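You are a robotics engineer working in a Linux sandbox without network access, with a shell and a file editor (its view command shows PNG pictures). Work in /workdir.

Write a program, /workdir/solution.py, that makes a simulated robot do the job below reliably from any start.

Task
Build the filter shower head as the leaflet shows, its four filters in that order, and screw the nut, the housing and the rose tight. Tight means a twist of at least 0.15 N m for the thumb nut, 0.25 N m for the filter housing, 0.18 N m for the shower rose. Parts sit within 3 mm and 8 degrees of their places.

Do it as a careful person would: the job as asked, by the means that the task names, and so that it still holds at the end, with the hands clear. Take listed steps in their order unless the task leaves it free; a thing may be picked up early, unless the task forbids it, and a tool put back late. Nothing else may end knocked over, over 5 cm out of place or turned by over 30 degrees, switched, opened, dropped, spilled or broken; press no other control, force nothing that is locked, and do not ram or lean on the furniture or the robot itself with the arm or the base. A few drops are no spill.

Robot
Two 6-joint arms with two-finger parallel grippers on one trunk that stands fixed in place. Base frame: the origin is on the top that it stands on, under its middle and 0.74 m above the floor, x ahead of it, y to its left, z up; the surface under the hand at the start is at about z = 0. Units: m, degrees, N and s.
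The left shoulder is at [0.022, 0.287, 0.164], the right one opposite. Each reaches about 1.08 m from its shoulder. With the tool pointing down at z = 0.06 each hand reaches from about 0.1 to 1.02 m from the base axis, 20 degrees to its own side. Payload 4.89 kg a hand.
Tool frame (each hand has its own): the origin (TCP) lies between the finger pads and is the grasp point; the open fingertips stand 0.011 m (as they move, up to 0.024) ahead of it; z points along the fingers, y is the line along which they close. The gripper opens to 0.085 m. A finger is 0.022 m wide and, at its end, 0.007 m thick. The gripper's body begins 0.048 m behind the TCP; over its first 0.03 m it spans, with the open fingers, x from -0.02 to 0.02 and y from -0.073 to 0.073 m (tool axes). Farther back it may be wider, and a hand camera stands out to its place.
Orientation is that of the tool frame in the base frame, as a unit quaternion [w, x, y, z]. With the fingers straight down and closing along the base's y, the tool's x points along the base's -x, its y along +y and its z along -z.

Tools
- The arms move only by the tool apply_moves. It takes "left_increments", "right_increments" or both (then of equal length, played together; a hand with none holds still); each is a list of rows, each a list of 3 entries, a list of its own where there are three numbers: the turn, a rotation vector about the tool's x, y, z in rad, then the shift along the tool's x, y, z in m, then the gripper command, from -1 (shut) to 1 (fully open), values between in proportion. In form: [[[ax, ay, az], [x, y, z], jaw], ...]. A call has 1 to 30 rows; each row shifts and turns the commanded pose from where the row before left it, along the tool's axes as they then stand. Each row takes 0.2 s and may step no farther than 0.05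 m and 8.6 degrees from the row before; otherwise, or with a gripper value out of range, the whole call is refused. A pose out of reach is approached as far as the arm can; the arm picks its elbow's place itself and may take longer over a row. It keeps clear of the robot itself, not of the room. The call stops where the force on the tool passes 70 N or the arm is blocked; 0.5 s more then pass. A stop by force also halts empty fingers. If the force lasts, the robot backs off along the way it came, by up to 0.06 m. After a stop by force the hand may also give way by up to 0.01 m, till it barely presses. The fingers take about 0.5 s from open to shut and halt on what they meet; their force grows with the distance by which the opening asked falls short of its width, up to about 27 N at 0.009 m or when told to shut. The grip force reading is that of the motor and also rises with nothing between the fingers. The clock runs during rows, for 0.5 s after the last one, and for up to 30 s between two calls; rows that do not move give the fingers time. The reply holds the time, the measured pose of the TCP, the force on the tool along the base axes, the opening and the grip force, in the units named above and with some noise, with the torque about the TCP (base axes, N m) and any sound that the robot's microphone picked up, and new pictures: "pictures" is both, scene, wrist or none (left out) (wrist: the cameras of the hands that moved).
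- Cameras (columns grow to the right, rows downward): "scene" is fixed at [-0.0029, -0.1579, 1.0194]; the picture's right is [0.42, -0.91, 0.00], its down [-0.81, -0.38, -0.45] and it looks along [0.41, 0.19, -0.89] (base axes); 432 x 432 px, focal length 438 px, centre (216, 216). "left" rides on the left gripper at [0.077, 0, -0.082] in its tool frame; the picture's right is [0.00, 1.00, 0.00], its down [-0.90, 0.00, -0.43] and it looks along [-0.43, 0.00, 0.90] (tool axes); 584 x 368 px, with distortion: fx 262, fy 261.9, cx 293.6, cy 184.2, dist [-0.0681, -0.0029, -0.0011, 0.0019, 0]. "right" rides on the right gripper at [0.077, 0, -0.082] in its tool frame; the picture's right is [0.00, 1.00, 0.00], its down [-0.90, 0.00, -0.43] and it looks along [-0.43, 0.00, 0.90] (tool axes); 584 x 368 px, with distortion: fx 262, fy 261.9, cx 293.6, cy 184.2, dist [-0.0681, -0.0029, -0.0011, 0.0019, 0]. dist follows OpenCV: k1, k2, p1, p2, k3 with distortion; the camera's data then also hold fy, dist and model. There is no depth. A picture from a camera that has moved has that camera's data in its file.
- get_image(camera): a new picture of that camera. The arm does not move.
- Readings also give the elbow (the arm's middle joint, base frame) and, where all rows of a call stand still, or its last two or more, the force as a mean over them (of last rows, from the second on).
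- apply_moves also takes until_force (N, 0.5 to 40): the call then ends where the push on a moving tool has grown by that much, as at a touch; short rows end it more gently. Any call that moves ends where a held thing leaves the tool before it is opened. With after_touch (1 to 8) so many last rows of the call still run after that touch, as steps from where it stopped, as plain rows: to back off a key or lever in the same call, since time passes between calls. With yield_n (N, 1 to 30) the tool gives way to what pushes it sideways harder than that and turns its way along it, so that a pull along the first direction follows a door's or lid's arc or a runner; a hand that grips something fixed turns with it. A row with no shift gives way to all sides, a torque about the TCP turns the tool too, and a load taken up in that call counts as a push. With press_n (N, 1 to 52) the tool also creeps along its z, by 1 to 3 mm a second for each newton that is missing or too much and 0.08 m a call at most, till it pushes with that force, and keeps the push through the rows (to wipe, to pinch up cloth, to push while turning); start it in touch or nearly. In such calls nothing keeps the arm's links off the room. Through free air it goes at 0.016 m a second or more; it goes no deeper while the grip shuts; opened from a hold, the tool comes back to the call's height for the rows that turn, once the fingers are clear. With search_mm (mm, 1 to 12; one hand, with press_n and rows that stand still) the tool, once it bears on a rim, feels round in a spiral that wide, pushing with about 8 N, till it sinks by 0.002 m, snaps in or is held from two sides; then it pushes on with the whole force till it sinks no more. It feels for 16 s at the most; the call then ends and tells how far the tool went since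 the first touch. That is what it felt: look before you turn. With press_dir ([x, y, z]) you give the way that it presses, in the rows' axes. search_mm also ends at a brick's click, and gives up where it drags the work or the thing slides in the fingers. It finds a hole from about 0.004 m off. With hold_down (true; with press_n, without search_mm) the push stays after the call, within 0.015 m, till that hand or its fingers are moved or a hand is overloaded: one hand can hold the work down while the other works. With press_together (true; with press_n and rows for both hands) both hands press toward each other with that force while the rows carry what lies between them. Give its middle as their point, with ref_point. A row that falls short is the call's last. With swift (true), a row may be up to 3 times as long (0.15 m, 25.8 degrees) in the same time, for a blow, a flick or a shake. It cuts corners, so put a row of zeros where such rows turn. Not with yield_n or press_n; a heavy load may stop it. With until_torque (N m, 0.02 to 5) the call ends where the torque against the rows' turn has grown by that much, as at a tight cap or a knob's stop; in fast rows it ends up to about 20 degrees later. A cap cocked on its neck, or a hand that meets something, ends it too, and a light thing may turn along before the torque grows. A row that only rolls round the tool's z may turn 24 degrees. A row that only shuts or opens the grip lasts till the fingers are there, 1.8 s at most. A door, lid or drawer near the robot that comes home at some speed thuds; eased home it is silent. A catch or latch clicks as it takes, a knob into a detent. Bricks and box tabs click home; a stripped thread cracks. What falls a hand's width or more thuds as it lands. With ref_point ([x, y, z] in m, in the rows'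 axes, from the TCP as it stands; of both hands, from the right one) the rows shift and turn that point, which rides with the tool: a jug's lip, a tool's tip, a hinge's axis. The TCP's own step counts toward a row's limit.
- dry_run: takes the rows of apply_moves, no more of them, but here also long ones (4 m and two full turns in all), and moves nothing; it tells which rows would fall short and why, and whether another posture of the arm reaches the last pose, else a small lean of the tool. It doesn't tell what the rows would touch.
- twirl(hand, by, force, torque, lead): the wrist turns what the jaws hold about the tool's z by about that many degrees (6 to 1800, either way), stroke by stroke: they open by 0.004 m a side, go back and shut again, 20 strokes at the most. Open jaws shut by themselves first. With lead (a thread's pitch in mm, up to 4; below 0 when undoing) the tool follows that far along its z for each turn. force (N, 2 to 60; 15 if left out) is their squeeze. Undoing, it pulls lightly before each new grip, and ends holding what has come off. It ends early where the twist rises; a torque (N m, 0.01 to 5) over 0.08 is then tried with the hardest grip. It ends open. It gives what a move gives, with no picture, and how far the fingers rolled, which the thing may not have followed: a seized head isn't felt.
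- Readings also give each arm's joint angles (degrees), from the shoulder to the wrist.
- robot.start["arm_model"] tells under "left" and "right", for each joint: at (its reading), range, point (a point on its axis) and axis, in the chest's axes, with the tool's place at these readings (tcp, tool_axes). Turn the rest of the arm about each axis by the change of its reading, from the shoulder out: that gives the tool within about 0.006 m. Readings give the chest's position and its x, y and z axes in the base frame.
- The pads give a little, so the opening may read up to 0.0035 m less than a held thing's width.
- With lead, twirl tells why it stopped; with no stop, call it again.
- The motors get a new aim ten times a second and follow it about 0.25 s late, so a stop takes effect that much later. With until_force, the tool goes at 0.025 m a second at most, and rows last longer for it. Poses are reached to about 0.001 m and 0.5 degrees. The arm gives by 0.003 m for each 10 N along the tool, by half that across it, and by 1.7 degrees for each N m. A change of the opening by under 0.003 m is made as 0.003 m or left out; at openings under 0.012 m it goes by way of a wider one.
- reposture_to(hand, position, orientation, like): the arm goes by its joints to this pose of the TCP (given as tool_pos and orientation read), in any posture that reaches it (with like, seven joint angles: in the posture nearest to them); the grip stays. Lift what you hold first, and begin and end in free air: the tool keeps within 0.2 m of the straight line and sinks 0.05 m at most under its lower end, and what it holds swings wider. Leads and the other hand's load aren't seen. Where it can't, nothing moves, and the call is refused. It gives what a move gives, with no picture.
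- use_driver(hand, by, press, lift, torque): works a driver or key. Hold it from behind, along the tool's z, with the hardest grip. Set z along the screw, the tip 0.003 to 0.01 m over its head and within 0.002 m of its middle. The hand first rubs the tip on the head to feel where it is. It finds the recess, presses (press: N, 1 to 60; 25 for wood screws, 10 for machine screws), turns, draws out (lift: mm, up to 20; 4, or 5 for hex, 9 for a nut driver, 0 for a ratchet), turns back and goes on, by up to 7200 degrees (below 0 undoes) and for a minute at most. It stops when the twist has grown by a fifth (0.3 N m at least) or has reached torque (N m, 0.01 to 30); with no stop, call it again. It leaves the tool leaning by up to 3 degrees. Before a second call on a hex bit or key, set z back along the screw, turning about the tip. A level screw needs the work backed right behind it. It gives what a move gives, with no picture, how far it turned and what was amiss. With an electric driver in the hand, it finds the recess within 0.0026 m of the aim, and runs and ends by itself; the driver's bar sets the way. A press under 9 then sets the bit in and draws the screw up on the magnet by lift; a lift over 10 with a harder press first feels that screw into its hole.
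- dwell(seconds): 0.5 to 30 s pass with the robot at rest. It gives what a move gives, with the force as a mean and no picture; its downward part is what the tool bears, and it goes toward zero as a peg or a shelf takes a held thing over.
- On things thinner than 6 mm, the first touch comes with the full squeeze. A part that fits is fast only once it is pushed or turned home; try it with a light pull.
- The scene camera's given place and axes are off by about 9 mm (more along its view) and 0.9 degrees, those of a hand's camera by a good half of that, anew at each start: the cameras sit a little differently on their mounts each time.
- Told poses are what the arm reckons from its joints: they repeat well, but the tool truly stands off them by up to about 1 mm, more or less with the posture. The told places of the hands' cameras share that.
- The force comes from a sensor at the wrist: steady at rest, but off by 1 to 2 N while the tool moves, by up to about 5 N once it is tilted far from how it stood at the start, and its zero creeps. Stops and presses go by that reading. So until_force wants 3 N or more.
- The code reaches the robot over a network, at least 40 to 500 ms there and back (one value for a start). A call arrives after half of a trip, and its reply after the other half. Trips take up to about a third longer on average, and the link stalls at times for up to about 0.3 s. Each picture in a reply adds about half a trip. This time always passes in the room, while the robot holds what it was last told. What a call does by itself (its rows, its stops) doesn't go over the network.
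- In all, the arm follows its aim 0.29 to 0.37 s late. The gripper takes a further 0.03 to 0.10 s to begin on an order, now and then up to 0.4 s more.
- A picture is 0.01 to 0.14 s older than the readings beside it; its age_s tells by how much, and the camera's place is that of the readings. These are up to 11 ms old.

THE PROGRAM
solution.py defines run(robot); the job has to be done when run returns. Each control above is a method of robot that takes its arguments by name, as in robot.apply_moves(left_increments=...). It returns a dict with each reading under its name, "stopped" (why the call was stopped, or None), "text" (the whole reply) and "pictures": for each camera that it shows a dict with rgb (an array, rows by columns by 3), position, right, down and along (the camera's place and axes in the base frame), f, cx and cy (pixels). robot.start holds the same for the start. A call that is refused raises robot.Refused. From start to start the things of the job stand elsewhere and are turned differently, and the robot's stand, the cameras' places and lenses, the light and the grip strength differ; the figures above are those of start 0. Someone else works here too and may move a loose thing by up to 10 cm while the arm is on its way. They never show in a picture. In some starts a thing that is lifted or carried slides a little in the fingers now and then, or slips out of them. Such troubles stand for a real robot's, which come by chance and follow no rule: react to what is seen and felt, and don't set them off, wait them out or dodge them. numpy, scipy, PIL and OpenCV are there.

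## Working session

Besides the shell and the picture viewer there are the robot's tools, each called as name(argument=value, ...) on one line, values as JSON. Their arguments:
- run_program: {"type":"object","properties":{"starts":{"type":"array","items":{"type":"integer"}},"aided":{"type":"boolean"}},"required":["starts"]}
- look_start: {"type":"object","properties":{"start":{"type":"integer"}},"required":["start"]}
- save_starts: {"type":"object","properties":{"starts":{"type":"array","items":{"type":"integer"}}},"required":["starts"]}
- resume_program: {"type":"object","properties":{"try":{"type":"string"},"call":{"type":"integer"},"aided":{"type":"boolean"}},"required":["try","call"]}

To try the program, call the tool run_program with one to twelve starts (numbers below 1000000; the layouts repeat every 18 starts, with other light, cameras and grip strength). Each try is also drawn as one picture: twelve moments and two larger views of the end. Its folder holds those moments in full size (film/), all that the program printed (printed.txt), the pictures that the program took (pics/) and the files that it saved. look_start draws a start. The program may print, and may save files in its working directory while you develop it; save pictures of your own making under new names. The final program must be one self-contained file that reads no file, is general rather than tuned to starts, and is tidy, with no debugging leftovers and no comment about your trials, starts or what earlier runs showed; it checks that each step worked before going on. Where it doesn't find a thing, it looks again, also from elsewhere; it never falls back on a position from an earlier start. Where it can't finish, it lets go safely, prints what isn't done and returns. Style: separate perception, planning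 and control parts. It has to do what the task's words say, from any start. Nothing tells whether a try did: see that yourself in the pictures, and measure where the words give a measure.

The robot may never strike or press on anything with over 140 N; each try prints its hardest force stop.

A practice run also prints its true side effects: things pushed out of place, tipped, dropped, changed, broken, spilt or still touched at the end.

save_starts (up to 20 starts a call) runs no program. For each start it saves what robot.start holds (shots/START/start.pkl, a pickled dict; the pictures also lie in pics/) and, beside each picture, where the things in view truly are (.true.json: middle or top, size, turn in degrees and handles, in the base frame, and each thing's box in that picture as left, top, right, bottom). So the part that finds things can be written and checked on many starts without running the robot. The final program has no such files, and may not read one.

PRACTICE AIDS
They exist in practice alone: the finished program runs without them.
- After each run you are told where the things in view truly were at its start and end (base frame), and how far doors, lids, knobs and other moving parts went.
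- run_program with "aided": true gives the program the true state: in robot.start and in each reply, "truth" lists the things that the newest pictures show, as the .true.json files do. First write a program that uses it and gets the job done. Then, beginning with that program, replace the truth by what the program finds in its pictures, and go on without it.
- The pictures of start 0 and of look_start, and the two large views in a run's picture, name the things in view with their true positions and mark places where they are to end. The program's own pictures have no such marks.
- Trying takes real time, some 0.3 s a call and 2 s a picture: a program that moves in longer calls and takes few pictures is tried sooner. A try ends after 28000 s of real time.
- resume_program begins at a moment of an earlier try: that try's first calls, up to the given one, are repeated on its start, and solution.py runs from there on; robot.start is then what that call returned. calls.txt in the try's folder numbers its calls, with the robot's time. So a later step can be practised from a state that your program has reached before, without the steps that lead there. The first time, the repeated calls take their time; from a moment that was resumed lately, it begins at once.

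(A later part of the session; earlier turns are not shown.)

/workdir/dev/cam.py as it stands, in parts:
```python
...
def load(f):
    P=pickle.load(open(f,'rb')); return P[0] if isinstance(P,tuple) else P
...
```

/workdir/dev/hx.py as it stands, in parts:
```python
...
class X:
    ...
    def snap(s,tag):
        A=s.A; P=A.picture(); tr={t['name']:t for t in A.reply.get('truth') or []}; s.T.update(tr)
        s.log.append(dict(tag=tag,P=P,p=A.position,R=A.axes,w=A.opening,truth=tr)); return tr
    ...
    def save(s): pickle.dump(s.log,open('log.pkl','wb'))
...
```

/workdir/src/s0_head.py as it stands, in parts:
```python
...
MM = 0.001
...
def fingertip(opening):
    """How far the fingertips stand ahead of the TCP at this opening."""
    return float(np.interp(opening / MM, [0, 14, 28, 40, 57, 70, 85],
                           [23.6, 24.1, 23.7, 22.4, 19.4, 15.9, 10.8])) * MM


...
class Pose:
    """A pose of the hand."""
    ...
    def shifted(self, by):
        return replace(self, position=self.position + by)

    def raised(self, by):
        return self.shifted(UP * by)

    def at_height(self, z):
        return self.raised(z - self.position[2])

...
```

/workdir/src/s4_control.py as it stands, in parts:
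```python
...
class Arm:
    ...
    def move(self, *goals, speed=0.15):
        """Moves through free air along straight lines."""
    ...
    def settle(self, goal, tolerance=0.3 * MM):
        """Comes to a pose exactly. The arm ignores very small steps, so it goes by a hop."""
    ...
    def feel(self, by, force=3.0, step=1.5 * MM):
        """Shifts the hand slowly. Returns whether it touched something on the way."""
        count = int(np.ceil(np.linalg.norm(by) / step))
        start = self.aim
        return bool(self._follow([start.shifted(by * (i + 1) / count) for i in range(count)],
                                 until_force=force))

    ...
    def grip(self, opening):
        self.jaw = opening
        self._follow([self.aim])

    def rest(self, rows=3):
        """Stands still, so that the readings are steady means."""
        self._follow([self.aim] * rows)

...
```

```bash
cd /workdir; ls; ls src dev; cat src/s0_head.py; cat src/s4_control.py
```

```text
dev
pics
runs
shots
solution.py
src
start0
v
dev:
cam.py
collect.py
e1.py
e10.py
e11.py
e12.py
e13.py
e14.py
e15.py
e2.py
e3.py
e4.py
e5.py
e6.py
e7.py
e8.py
e9.py
hx.py
kin0.py
lib0.py
lib1.py
lm.py
mont.py

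src:
s0_head.py
s4_control.py
"""Builds the filter shower head with the right arm and its hand camera.

The file has five parts: shapes and geometry, perception, planning, control, and the job.
Lengths are in metres and angles in degrees. A hand pose is a position with a yaw about the
vertical and a lean about the closing line; a positive lean lifts the camera.
"""
from dataclasses import dataclass, field, replace

import cv2
import numpy as np

# ======================================================================================
# Shapes and geometry
# ======================================================================================

MM = 0.001
UP = np.array([0.0, 0.0, 1.0])
DOWN = np.diag([-1.0, 1.0, -1.0])


def unit(v):
    v = np.asarray(v, float)
    return v / np.maximum(np.linalg.norm(v, axis=-1, keepdims=True), 1e-12)


def rotation(vector):
    """Matrix of a rotation vector in radians."""
    return cv2.Rodrigues(np.asarray(vector, float))[0]


def rotation_vector(matrix):
    sine = 0.5 * np.array([matrix[2, 1] - matrix[1, 2], matrix[0, 2] - matrix[2, 0],
                           matrix[1, 0] - matrix[0, 1]])
    return unit(sine) * np.arctan2(np.linalg.norm(sine), (np.trace(matrix) - 1) / 2)


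def quaternion_matrix(q):
    q = np.asarray(q, float)
    return rotation(unit(q[1:]) * 2 * np.arctan2(np.linalg.norm(q[1:]), q[0]))


def across(axis):
    """Two unit vectors square to the axis and to each other."""
    first = unit(np.cross(axis, np.eye(3)[np.argmin(np.abs(axis))]))
    return first, np.cross(axis, first)


def direction(heading, tilt=90.0):
    """Unit vector that tilts from the vertical toward the heading."""
    h, t = np.radians(heading), np.radians(tilt)
    return np.array([np.sin(t) * np.cos(h), np.sin(t) * np.sin(h), np.cos(t)])


def heading_of(v):
    return float(np.degrees(np.arctan2(v[1], v[0])))


def tilt_of(v):
    return float(np.degrees(np.arctan2(np.hypot(v[0], v[1]), v[2])))


def wrap(angle):
    return (angle + 180.0) % 360.0 - 180.0


def flat_distance(a, b):
    return float(np.hypot(a[0] - b[0], a[1] - b[1]))


def fingertip(opening):
    """How far the fingertips stand ahead of the TCP at this opening."""
    return float(np.interp(opening / MM, [0, 14, 28, 40, 57, 70, 85],
                           [23.6, 24.1, 23.7, 22.4, 19.4, 15.9, 10.8])) * MM


@dataclass(frozen=True, eq=False)
class Pose:
    """A pose of the hand."""
    position: np.ndarray
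    yaw: float = 0.0
    lean: float = 0.0

    @property
    def axes(self):
        return (rotation([0, 0, np.radians(self.yaw)]) @ rotation([0, np.radians(self.lean), 0])
                @ DOWN)

    def shifted(self, by):
        return replace(self, position=self.position + by)

    def raised(self, by):
        return self.shifted(UP * by)

    def at_height(self, z):
        return self.raised(z - self.position[2])

    def backed(self, by):
        return self.shifted(-self.axes[:, 2] * by)

    def toward(self, other, share):
        return Pose(self.position + (other.position - self.position) * share,
                    self.yaw + (other.yaw - self.yaw) * share,
                    self.lean + (other.lean - self.lean) * share)

    def gap(self, other):
        """Distance and angle to another pose."""
        return (float(np.linalg.norm(other.position - self.position)),
                float(np.hypot(other.yaw - self.yaw, other.lean - self.lean)))


# ======================================================================================
# Control
# ======================================================================================

class Setback(Exception):
    """A step did not work; it may be tried again."""


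class Dropped(Setback):
    """The held part has left the fingers."""


class Arm:
    """One arm. Keeps track of the pose that it was last told, as rows build on that."""

    ROW_TIME = 0.2

    def __init__(self, robot, side):
        self.robot, self.side = robot, side
        self.reply = robot.start
        self.jaw = self.opening
        self.aim = Pose(self.position)
        self._adopt_measured()

    def _read(self, name):
        return np.array(self.reply[f"{self.side}_{name}"], float)

    position = property(lambda self: self._read("tool_pos"))
    axes = property(lambda self: quaternion_matrix(self._read("orientation")))
    force = property(lambda self: self._read("force"))
    moment = property(lambda self: self._read("moment"))
    opening = property(lambda self: float(self._read("opening")))
    squeeze = property(lambda self: float(self._read("gripper_force")))
    joints = property(lambda self: self._read("joint angles"))

    def _adopt_measured(self, near_yaw=None):
        """Takes the measured pose as the commanded one."""
        axes = self._aim_axes = self.axes
        near_yaw = self.aim.yaw if near_yaw is None else near_yaw
        yaw = near_yaw + wrap(heading_of(axes[:, 1]) - 90.0 - near_yaw)
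        lean = np.degrees(np.arctan2(-axes[:, 2] @ direction(yaw), -axes[2, 2]))
        self.aim = Pose(self.position, yaw, float(lean))

    def _row(self, turn=(0, 0, 0), shift=(0, 0, 0)):
        command = float(np.clip(self.jaw / 0.085 * 2 - 1, -1, 1))
        return [[float(v) for v in turn], [float(v) for v in shift], command]

    def _follow(self, poses, **options):
        """Plays one row for each pose. Returns why the arm stopped short, or None."""
        for first in range(0, len(poses), 30):
            rows, wrist, yaw = [], self.joints[-1], self.aim.yaw
            for pose in poses[first:first + 30]:
                axes = pose.axes
                rows.append(self._row(rotation_vector(self._aim_axes.T @ axes),
                                      self._aim_axes.T @ (pose.position - self.aim.position)))
                self.aim, self._aim_axes = pose, axes
            self.reply = self.robot.apply_moves(**{f"{self.side}_increments": rows}, **options)
            stopped = self.reply["stopped"]
            if stopped:
                self._adopt_measured(yaw - (self.joints[-1] - wrist))
                if "left the tool" in stopped:
                    raise Dropped("it left the fingers")
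                return stopped
        return None

    def _line(self, start, goal, speed):
        """Poses along a straight line, easing in and out."""
        distance, angle = start.gap(goal)
        count = int(np.ceil(max(distance / (speed * self.ROW_TIME), angle / 7.5, 1)))
        weights = np.ones(count) if count == 1 else np.r_[0.5, np.ones(count - 1), 0.5]
        return [start.toward(goal, share) for share in np.cumsum(weights) / weights.sum()]

    def move(self, *goals, speed=0.15):
        """Moves through free air along straight lines."""
        for _ in range(2):
            poses, start = [], self.aim
            for goal in goals:
                poses += self._line(start, goal, speed)
                start = goal
            stopped = self._follow(poses)
            if stopped:
                raise Setback(f"the arm was stopped: {stopped}")
            askew = np.degrees(np.linalg.norm(rotation_vector(self.axes.T @ start.axes)))
            if np.linalg.norm(self.position - start.position) < 2 * MM and askew < 1:
                return
            self._adopt_measured()
            goals = goals[-1:]
        raise Setback("the arm did not reach its aim")

    def settle(self, goal, tolerance=0.3 * MM):
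        """Comes to a pose exactly. The arm ignores very small steps, so it goes by a hop."""
        self.move(goal, speed=0.05)
        for _ in range(3):
            miss = (goal.position - self.position) * [1, 1, 0]
            if np.linalg.norm(miss) < tolerance:
                break
            exact = self.aim.shifted(miss)
            self._follow([exact.raised(2 * MM), exact])

    def feel(self, by, force=3.0, step=1.5 * MM):
        """Shifts the hand slowly. Returns whether it touched something on the way."""
        count = int(np.ceil(np.linalg.norm(by) / step))
        start = self.aim
        return bool(self._follow([start.shifted(by * (i + 1) / count) for i in range(count)],
                                 until_force=force))

    def roll(self, angle, lead=0.0, step=23.0, **options):
        """Turns the upright hand clockwise, following a thread. Returns whether it stopped."""
        count = int(np.ceil(abs(angle) / step))
        start = self.aim
        goal = replace(start.raised(-lead * angle / 360), yaw=start.yaw - angle)
        return bool(self._follow([start.toward(goal, (i + 1) / count) for i in range(count)],
                                 **options))

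    def grip(self, opening):
        self.jaw = opening
        self._follow([self.aim])

    def rest(self, rows=3):
        """Stands still, so that the readings are steady means."""
        self._follow([self.aim] * rows)

    def picture(self):
        self._follow([self.aim] * 2, pictures="wrist")
        return self.reply["pictures"][self.side]
```

```bash
cd /workdir; cat dev/hx.py; cat dev/e15.py; cat dev/kin0.py; cat dev/lm.py; cat dev/cam.py; ls runs
```

```text
import pickle
class X:
    def __init__(s,robot):
        s.A=A=Arm(robot,'right'); L=Arm(robot,'left'); s.log=[]; s.T={}
        L.move(L.aim.at_height(0.5),Pose(np.array([0.45,0.29,0.72]),0,-30)); A.reply=L.reply
        A.move(Pose(np.array([0.41,-0.03,0.29]),0,15)); s.snap('s')
        s.B=np.array(s.T['filter base']['centre'])*[1,1,0]
    def snap(s,tag):
        A=s.A; P=A.picture(); tr={t['name']:t for t in A.reply.get('truth') or []}; s.T.update(tr)
        s.log.append(dict(tag=tag,P=P,p=A.position,R=A.axes,w=A.opening,truth=tr)); return tr
    def rel(s,tag,n):
        A=s.A; t=s.snap(tag).get(n)
        print(tag,t and '%s y%d t%d'%(((np.array(t['centre'])-A.position)*1000).round().astype(int).tolist(),t['yaw'],t['tilt']),'w%.1f g%.1f'%(A.opening*1000,A.squeeze),A.force.tolist(),'t%.0f'%A.reply['time'])
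    def save(s): pickle.dump(s.log,open('log.pkl','wb'))
    def tr(s,f,*a,**k):
        try: f(*a,**k)
        except Setback as e: print('  !',e)
def run(robot):
    x=X(robot); A=x.A; n='sealing ring'; T=x.T
    try:
        c=np.array(T[n]['centre']); g=Pose(np.array([c[0],c[1],0.0135+fingertip(0.0562)]))
        A.grip(0.068); A.move(g.at_height(0.22),g.raised(0.02)); A.settle(g.raised(0.01)); A.move(g,speed=0.02); x.rel('open',n)
        A.grip(0.0562); x.rel('pinch',n)
        for h in (0.002,0.004,0.008): x.tr(A.move,g.raised(h),speed=0.005); x.rel('up',n)
        s=g.shifted([0.0,0.075,0]); x.tr(A.move,s.raised(0.008),speed=0.03); x.rel('side',n)
        x.tr(A.move,s.raised(0.001),speed=0.01)
        for i in range(3): x.tr(A.rest,15); x.rel('wait',n)
        x.tr(A.grip,0.068); x.rel('rel',n); A.move(A.aim.raised(0.03)); x.snap('x')
        def shake(tag,g):
            x.tr(A.move,g.raised(0.01),speed=0.01); x.rel(tag+' up',n)
            x.tr(A.move,g.raised(0.06),g.raised(0.06).shifted([0.06,0,0]),g.raised(0.06)); x.rel(tag+' shaken',n)
            x.tr(A.rest,25); x.rel(tag+' waited',n)
            x.tr(A.move,g.raised(0.001),speed=0.05)
        # inside grips
        for w in (0.028,0.031,0.036):
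            c=np.array(T[n]['centre']); g=Pose(np.array([c[0],c[1],0.0126+fingertip(0.027)]))
            A.grip(0.015); A.move(g.raised(0.02)); A.move(g,speed=0.02); A.grip(w); x.rel('in %.0f'%(w*1000),n)
            shake('in',g); x.tr(A.grip,0.015); A.move(A.aim.raised(0.03)); x.snap('x')
        # wall grip
        c=np.array(T[n]['centre']); g=Pose(np.array([c[0],c[1]+0.0245,0.0126+fingertip(0.01)]))
        A.grip(0.018); A.move(g.raised(0.02)); A.move(g,speed=0.02); A.grip(0.0); x.rel('wall',n)
        shake('wall',g); x.tr(A.grip,0.018); A.move(A.aim.raised(0.03)); x.snap('x')
        for yaw in (0,6,11,15):
            c=np.array(T[n]['centre']); g=Pose(np.array([c[0],c[1],0.0124+fingertip(0.0562)]),yaw)
            A.grip(0.068); A.move(g.raised(0.02)); A.move(g,speed=0.02); A.grip(0.0558); x.rel('flat %d'%yaw,n)
            x.tr(A.move,g.raised(0.01),speed=0.01); x.rel(' up',n); x.tr(A.move,g.raised(0.001),speed=0.02); x.tr(A.grip,0.068); A.move(A.aim.raised(0.03)); x.snap('x')
    finally: x.save()
import pickle,numpy as np
from scipy.spatial.transform import Rotation as Rot
exec(open('/workdir/dev/lib0.py').read())
class Kin:
    def __init__(s,start,side):
        m=start['arm_model'][side]; k=[i for i,r in enumerate(m['range']) if r[1]>r[0]]
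        C=np.array(start['chest position'])
        s.k=k; s.at=np.array(m['at'])[k]; s.range=np.array(m['range'])[k]; s.pt=np.array(m['point'])[k]+C; s.ax=np.array(m['axis'])[k]
        s.tcp=np.array(m['tcp'])+C; s.R0=np.array(m['tool_axes']).T
    def fk(s,q):
        R=np.eye(3); t=np.zeros(3); P=[];A=[]
        for p,a,d in zip(s.pt,s.ax,np.radians(q-s.at)):
            P.append(R@p+t); A.append(R@a); Q=Rot.from_rotvec(a*d).as_matrix(); t=t+R@(p-Q@p); R=R@Q
        return R@s.tcp+t,R@s.R0,np.array(P),np.array(A)
    def ik(s,p,R,q):
        q=np.array(q,float)
        for i in range(100):
            t,Q,P,A=s.fk(q); e=np.r_[p-t,0.2*Rot.from_matrix(R@Q.T).as_rotvec()]
            if np.linalg.norm(e)<1e-4: return q
            J=np.vstack([np.cross(A,t-P).T,0.2*A.T]); d=np.degrees(np.linalg.solve(J.T@J+1e-5*np.eye(6),J.T@e))
            q+=d*min(1,12/np.abs(d).max())
        return None
if __name__=='__main__':
    s=pickle.load(open('/workdir/shots/0/start.pkl','rb'))
    L=Kin(s,'left'); K=Kin(s,'right')
    def show(K,p,yaw,lean):
        q=K.at
        for f in np.linspace(0.1,1,10):
            q=K.ik(K.tcp+(np.array(p)-K.tcp)*f,Rz(yaw*f)@Ry(lean*f)@DOWN,q)
            if q is None: print(p,yaw,lean,'none'); return
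        print(p,yaw,lean,q.round(0),K.fk(q)[2][2:].round(2).tolist())
    show(L,[0.5,0.29,0.85],0,-90); show(L,[0.4,0.29,0.65],0,0); show(L,[0.45,0.29,0.75],0,-45)
    for p in ([0.47,0.2,0.28],[0.42,0.31,0.04],[0.26,0.21,0.2],[0.2,0.1,0.04],[0.245,-0.225,0.04],[0.2,-0.3,0.04]): show(K,p,0,0)
    for y in (-60,-75,-90,-105,-120,-135): 
        for l in (90,65): show(K,[0.325,-0.06,0.135],y,l)
    for y in (-105,-120,-135): show(K,[0.275,-0.01,0.24],y,90)
import sys,pickle,cv2,numpy as np
# usage: lm.py out cols scale run:pattern[:slice] ...   montage of logged pictures
out,cols,sc=sys.argv[1],int(sys.argv[2]),float(sys.argv[3]); ims=[]
for a in sys.argv[4:]:
    run,pat,*sl=a.split('@'); log=pickle.load(open(f'/workdir/runs/{run}/log.pkl','rb'))
    sel=[(i,e) for i,e in enumerate(log) if 'P' in e and (any(e['tag'].startswith(p) or str(i)==p for p in pat.split(',')))]
    if sl: sel=eval('sel['+sl[0]+']')
    for i,e in sel:
        im=cv2.resize(e['P']['rgb'][:,:,::-1].copy(),None,fx=sc,fy=sc,interpolation=cv2.INTER_CUBIC if sc>1 else cv2.INTER_AREA)
        cv2.putText(im,f"{run[-6:]} {i} {e['tag']}",(3,12),0,0.45,(0,255,255),1); ims.append(im)
h,w=ims[0].shape[:2]; M=np.zeros(((len(ims)+cols-1)//cols*h,cols*w,3),np.uint8)
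for k,i in enumerate(ims): M[k//cols*h:k//cols*h+h,k%cols*w:k%cols*w+w]=i
cv2.imwrite(out,M)
import numpy as np, cv2, pickle
np.set_printoptions(precision=4,suppress=True,linewidth=160)
def project(P,X):
    X=np.asarray(X,float); Rm=np.array([P['right'],P['down'],P['along']]); c=(X-P['position'])@Rm.T
    x=c[...,0]/c[...,2]; y=c[...,1]/c[...,2]
    k1,k2,p1,p2,k3=P.get('dist',[0]*5)
    r2=x*x+y*y; g=1+k1*r2+k2*r2**2+k3*r2**3
    xd=x*g+2*p1*x*y+p2*(r2+2*x*x); yd=y*g+p1*(r2+2*y*y)+2*p2*x*y
    return np.stack([P['f']*xd+P['cx'],P.get('fy',P['f'])*yd+P['cy']],-1)
def ray(P,uv):
    K=np.array([[P['f'],0,P['cx']],[0,P.get('fy',P['f']),P['cy']],[0,0,1]])
    n=cv2.undistortPoints(np.asarray(uv,float).reshape(-1,1,2),K,np.array(P.get('dist',[0]*5),float)).reshape(-1,2)
    return n[:,:1]*P['right']+n[:,1:]*P['down']+P['along']
def rect(P,o,u,v,us,vs):
    U,V=np.meshgrid(us,vs); X=np.array(o)+U[...,None]*np.array(u)+V[...,None]*np.array(v)
    m=project(P,X).astype(np.float32)
    return cv2.remap(P['rgb'][:,:,::-1].copy(),m[...,0],m[...,1],cv2.INTER_CUBIC)
def circ(c,r,n=90,ax=(0,0,1)):
    ax=np.array(ax,float); ax/=np.linalg.norm(ax); a=np.cross(ax,[0.3,0.5,0.81]); a/=np.linalg.norm(a); b=np.cross(ax,a)
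    t=np.linspace(0,2*np.pi,n,endpoint=False)
    return np.array(c)+r*(np.cos(t)[:,None]*a+np.sin(t)[:,None]*b)
def load(f):
    P=pickle.load(open(f,'rb')); return P[0] if isinstance(P,tuple) else P
def overlay(P,pts,sc=4,box=None):
    im=cv2.resize(P['rgb'][:,:,::-1].copy(),None,fx=sc,fy=sc,interpolation=cv2.INTER_CUBIC)
    for X in pts:
        for u in project(P,X): cv2.circle(im,(int((u[0]+.5)*sc),int((u[1]+.5)*sc)),1,(0,0,255),-1)
    if box: im=im[box[1]*sc:box[3]*sc,box[0]*sc:box[2]*sc]
    return im
002_start0
003_start0
004_start0
005_start0
006_start0
006_start1
007_start1
008_start3
008_start5
009_start5
010_start5
011_start5
012_start5
013_start5
014_start5
015_start5
016_start5
017_start5
018_start0
018_start1
018_start2
018_start23
018_start41
018_start5
019_start108
019_start111
019_start116
019_start117
019_start121
019_start125
020_start111
021_start109
021_start110
021_start112
021_start116
021_start117
021_start121
021_start125
022_start109
022_start111
022_start121
023_start111
```

View /workdir/start0/pics/000_scene.png

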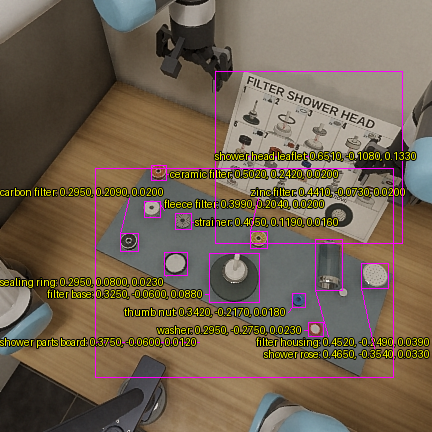

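```bash
cd /workdir; python3 dev/lm.py v/a.png 3 1 020_start111@survey,cal@:9; python3 - <<'E'
import pickle
l=pickle.load(open('/workdir/runs/020_start111/log.pkl','rb'))
print([e['tag'] for e in l])
print(l[1]['truth'])
print({k:(v if k!='rgb' else v.shape) for k,v in l[1]['P'].items()})
E
cat runs/023_start111/printed.txt | head -40
```

```text
['survey', 'survey', 'survey', 'cal', 'cal', 'cal', 'cal', 'cal', 'cal', 'cal', 'close:sealing ring', 'close:sealing ring', 'close:strainer', 'close:strainer', 'close:fleece filter', 'close:fleece filter', 'close:zinc filter', 'close:zinc filter', 'close:carbon filter', 'close:carbon filter', 'close:ceramic filter', 'close:ceramic filter', 'close:thumb nut', 'close:thumb nut', 'close:filter housing', 'close:filter housing', 'close:washer', 'close:washer', 'close:shower rose', 'close:shower rose', 'pre:sealing ring', 'hand:sealing ring', 'over:sealing ring', 'drop:sealing ring', 'pre:strainer', 'hand:strainer', 'over:strainer', 'drop:strainer', 'pre:zinc filter', 'hand:zinc filter', 'over:zinc filter', 'drop:zinc filter', 'pre:fleece filter', 'hand:fleece filter', 'over:fleece filter', 'drop:fleece filter', 'pre:thumb nut', 'hand:thumb nut', 'over:thumb nut', 'drop:thumb nut', 'pre:washer', 'hand:washer', 'over:washer', 'drop:washer', 'survey2', 'survey2', 'survey2', 'close2:sealing ring', 'close2:sealing ring', 'close2:strainer', 'close2:strainer', 'close2:zinc filter', 'close2:zinc filter', 'close2:fleece filter', 'close2:fleece filter', 'close2:thumb nut', 'close2:thumb nut', 'close2:filter housing', 'close2:filter housing', 'close2:washer', 'close2:washer', 'close2:shower rose', 'close2:shower rose']
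{'sealing ring': {'name': 'sealing ring', 'centre': [0.295, 0.08, 0.023], 'size': [0.057, 0.057, 0.004], 'yaw': -90.0, 'tilt': 0, 'foot_top_z': [0.021, 0.025]}, 'strainer': {'name': 'strainer', 'centre': [0.479, -0.092, 0.016], 'size': [0.04, 0.04, 0.008], 'yaw': 161.0, 'tilt': 0, 'foot_top_z': [0.012, 0.02]}, 'fleece filter': {'name': 'fleece filter', 'centre': [0.446, 0.242, 0.02], 'size': [0.04, 0.04, 0.016], 'yaw': 155.0, 'tilt': 0, 'foot_top_z': [0.012, 0.028]}, 'zinc filter': {'name': 'zinc filter', 'centre': [0.491, 0.076, 0.02], 'size': [0.04, 0.04, 0.016], 'yaw': 71.0, 'tilt': 0, 'foot_top_z': [0.012, 0.028]}, 'carbon filter': {'name': 'carbon filter', 'centre': [0.354, 0.231, 0.02], 'size': [0.04, 0.04, 0.016], 'yaw': -169.0, 'tilt': 0, 'foot_top_z': [0.012, 0.028]}, 'ceramic filter': {'name': 'ceramic filter', 'centre': [0.381, 0.167, 0.02], 'size': [0.04, 0.04, 0.016], 'yaw': -60.0, 'tilt': 0, 'foot_top_z': [0.012, 0.028]}, 'washer': {'name': 'washer', 'centre': [0.295, -0.275, 0.023], 'size': [0.032, 0.032, 0.004], 'yaw': -90.0, 'tilt': 0, 'foot_top_z': [0.021, 0.025]}, 'thumb nut': {'name': 'thumb nut', 'centre': [0.344, -0.355, 0.018], 'size': [0.028, 0.028, 0.011], 'yaw': 94.0, 'tilt': 0, 'foot_top_z': [0.012, 0.023]}, 'filter housing': {'name': 'filter housing', 'centre': [0.402, -0.192, 0.039], 'size': [0.054, 0.054, 0.115], 'yaw': -153.0, 'tilt': 90, 'foot_top_z': [0.012, 0.066]}, 'shower rose': {'name': 'shower rose', 'centre': [0.428, -0.418, 0.023], 'size': [0.058, 0.058, 0.042], 'yaw': -66.0, 'tilt': 63, 'foot_top_z': [-0.017, 0.063]}, 'filter base': {'name': 'filter base', 'centre': [0.325, -0.06, 0.088], 'size': [0.116, 0.116, 0.152], 'yaw': -90.0, 'tilt': 0, 'foot_top_z': [0.012, 0.164]}, 'shower head leaflet': {'name': 'shower head leaflet', 'centre':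 [0.632, -0.054, 0.133], 'size': [0.42, 0.193, 0.265], 'yaw': -89.0, 'tilt': 0, 'foot_top_z': [0.0, 0.265]}, 'shower parts board': {'name': 'shower parts board', 'centre': [0.375, -0.06, 0.012], 'size': [0.68, 0.26, 0.024], 'yaw': -90.0, 'tilt': 0, 'foot_top_z': [0.0, 0.024]}}
{'position': array([ 0.3754, -0.0285,  0.3887]), 'right': array([-2.4e-03,  1.0e+00, -9.0e-04]), 'down': array([0.9827, 0.0025, 0.1851]), 'along': array([ 1.851e-01, -4.000e-04, -9.827e-01]), 'f': 262.0, 'cx': 293.6, 'cy': 184.2, 'fy': 261.9, 'dist': array([-0.0681, -0.0029, -0.0011,  0.0019,  0.    ]), 'model': 'radial', 'age_s': 0.031, 'rgb': (368, 584, 3)}
open [0, 0, -10] y-90 t0 w68.0 g0.0 [0.4, -0.3, 1.0] t19
pinch [0, 0, -9] y-90 t2 w56.8 g1.5 [0.2, -0.2, 1.0] t21
up [0, 0, -10] y-90 t2 w56.8 g1.3 [0.0, -0.3, 0.4] t24
up [0, 0, -13] y-90 t1 w56.8 g1.6 [0.2, -0.6, -0.2] t26
up [1, -6, -18] y-94 t14 w56.1 g0.0 [0.4, 0.3, 0.0] t29
side [-2, -52, -19] y-96 t17 w56.4 g0.0 [0.6, -0.7, 0.1] t34
  ! the arm was stopped: stopped in row 5 (right hand): the force on the tool passed its limit at 70 N (the readings are from after the stop); the commanded pose is now the measured one
wait [-1, -52, -15] y-97 t17 w56.1 g0.0 [0.4, -0.1, 0.7] t40
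wait [-1, -52, -15] y-97 t17 w56.1 g0.0 [0.3, 0.0, 0.7] t45
wait [-1, -52, -15] y-97 t17 w56.1 g0.0 [0.7, -0.1, 1.0] t50
rel [-1, -53, -15] y-98 t17 w68.0 g0.0 [0.0, 1.6, 0.3] t52
Traceback (most recent call last):
  File "solution.py", line 272, in run
    A.grip(0.015); A.move(g.raised(0.02)); A.move(g,speed=0.02); A.grip(w); x.rel('in %.0f'%(w*1000),n)
                                           ~~~~~~^^^^^^^^^^^^^^
  File "solution.py", line 198, in move
    raise Setback("the arm did not reach its aim")
<run_path>.Setback: the arm did not reach its aim
```

View /workdir/v/a.png

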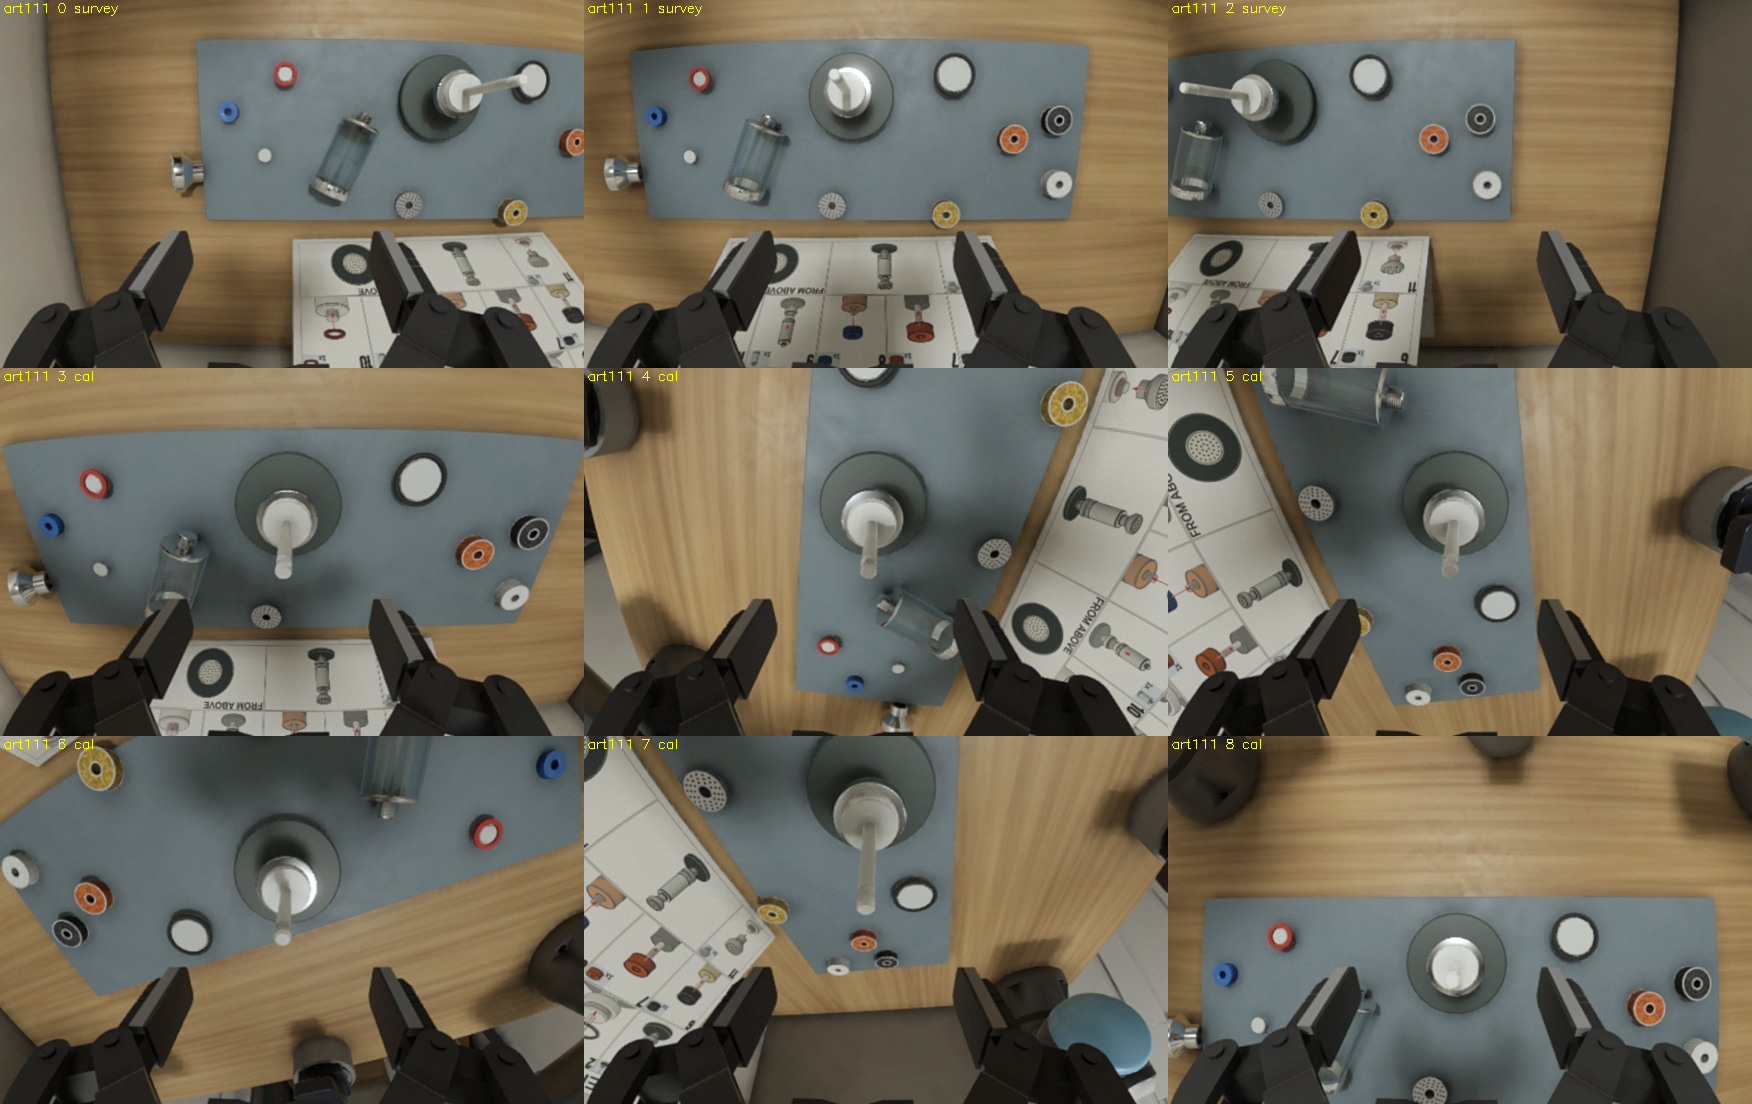

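```bash
cd /workdir; cat > dev/e16.py <<'E'
import os,sys
def ticket():
    for i in range(99):
        try: os.mkdir('/tmp/tk_%s_%d'%(TAG,i)); return i
        except FileExistsError: pass
TAG='a'
def run(robot):
    k=ticket(); print('k',k,os.getcwd())
    x=X(robot); A=x.A; n='sealing ring'; T=x.T
    def st():
        t=x.snap('r').get(n)
        if not t: return '?'
        d=((np.array(t['centre'])-A.position)*1000).round().astype(int)
        return '(%d,%d,%d y%d t%d w%.1f g%.1f)'%(*d,t['yaw'],t['tilt'],A.opening*1000,A.squeeze)
    def test(tag,g,op,cmd,rel):
        o=[tag]
        try:
            A.grip(op); A.move(g.at_height(max(A.aim.position[2],0.07)),g.raised(0.02)); A.settle(g.raised(0.015))
            if A.feel([0,0,-0.015],4): o.append('touch'); A.move(A.aim.raised(0.03)); return
            A.grip(cmd); o.append(st())
            A.move(g.raised(0.008),speed=0.01); o.append(st())
            A.move(g.raised(0.05),g.raised(0.05).shifted([-0.03,0,0]),g.raised(0.05)); o.append(st())
            A.rest(25); o.append(st())
        except Setback as e: o.append(str(e)[:30])
        finally: print(*o)
    try:
        yaw,cmd=[(0,55.5),(0,54.5),(11.25,55.5),(11.25,54.5),(15,55.5),(15,54.5),(7.5,55),(11.25,52)][k%8]
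        c=np.array(T[n]['centre']); g=Pose(np.array([c[0],c[1],0.0138+fingertip(0.0562)]),yaw)
        test('peg %s %s'%(yaw,cmd),g,0.066,cmd*MM,0.066)
        s=Pose(np.array([x.B[0]-0.03,x.B[1]+0.22,0.0)]) if 0 else np.array([c[0]-0.0,c[1]+0.07,0.08]),yaw)
    finally: x.save()
E
sed -i '/s=Pose(np.array(\[x.B/d' dev/e16.py
cat src/s0_head.py src/s4_control.py dev/hx.py dev/e16.py > solution.py; python3 -m py_compile solution.py && echo ok
```

```text
ok
```

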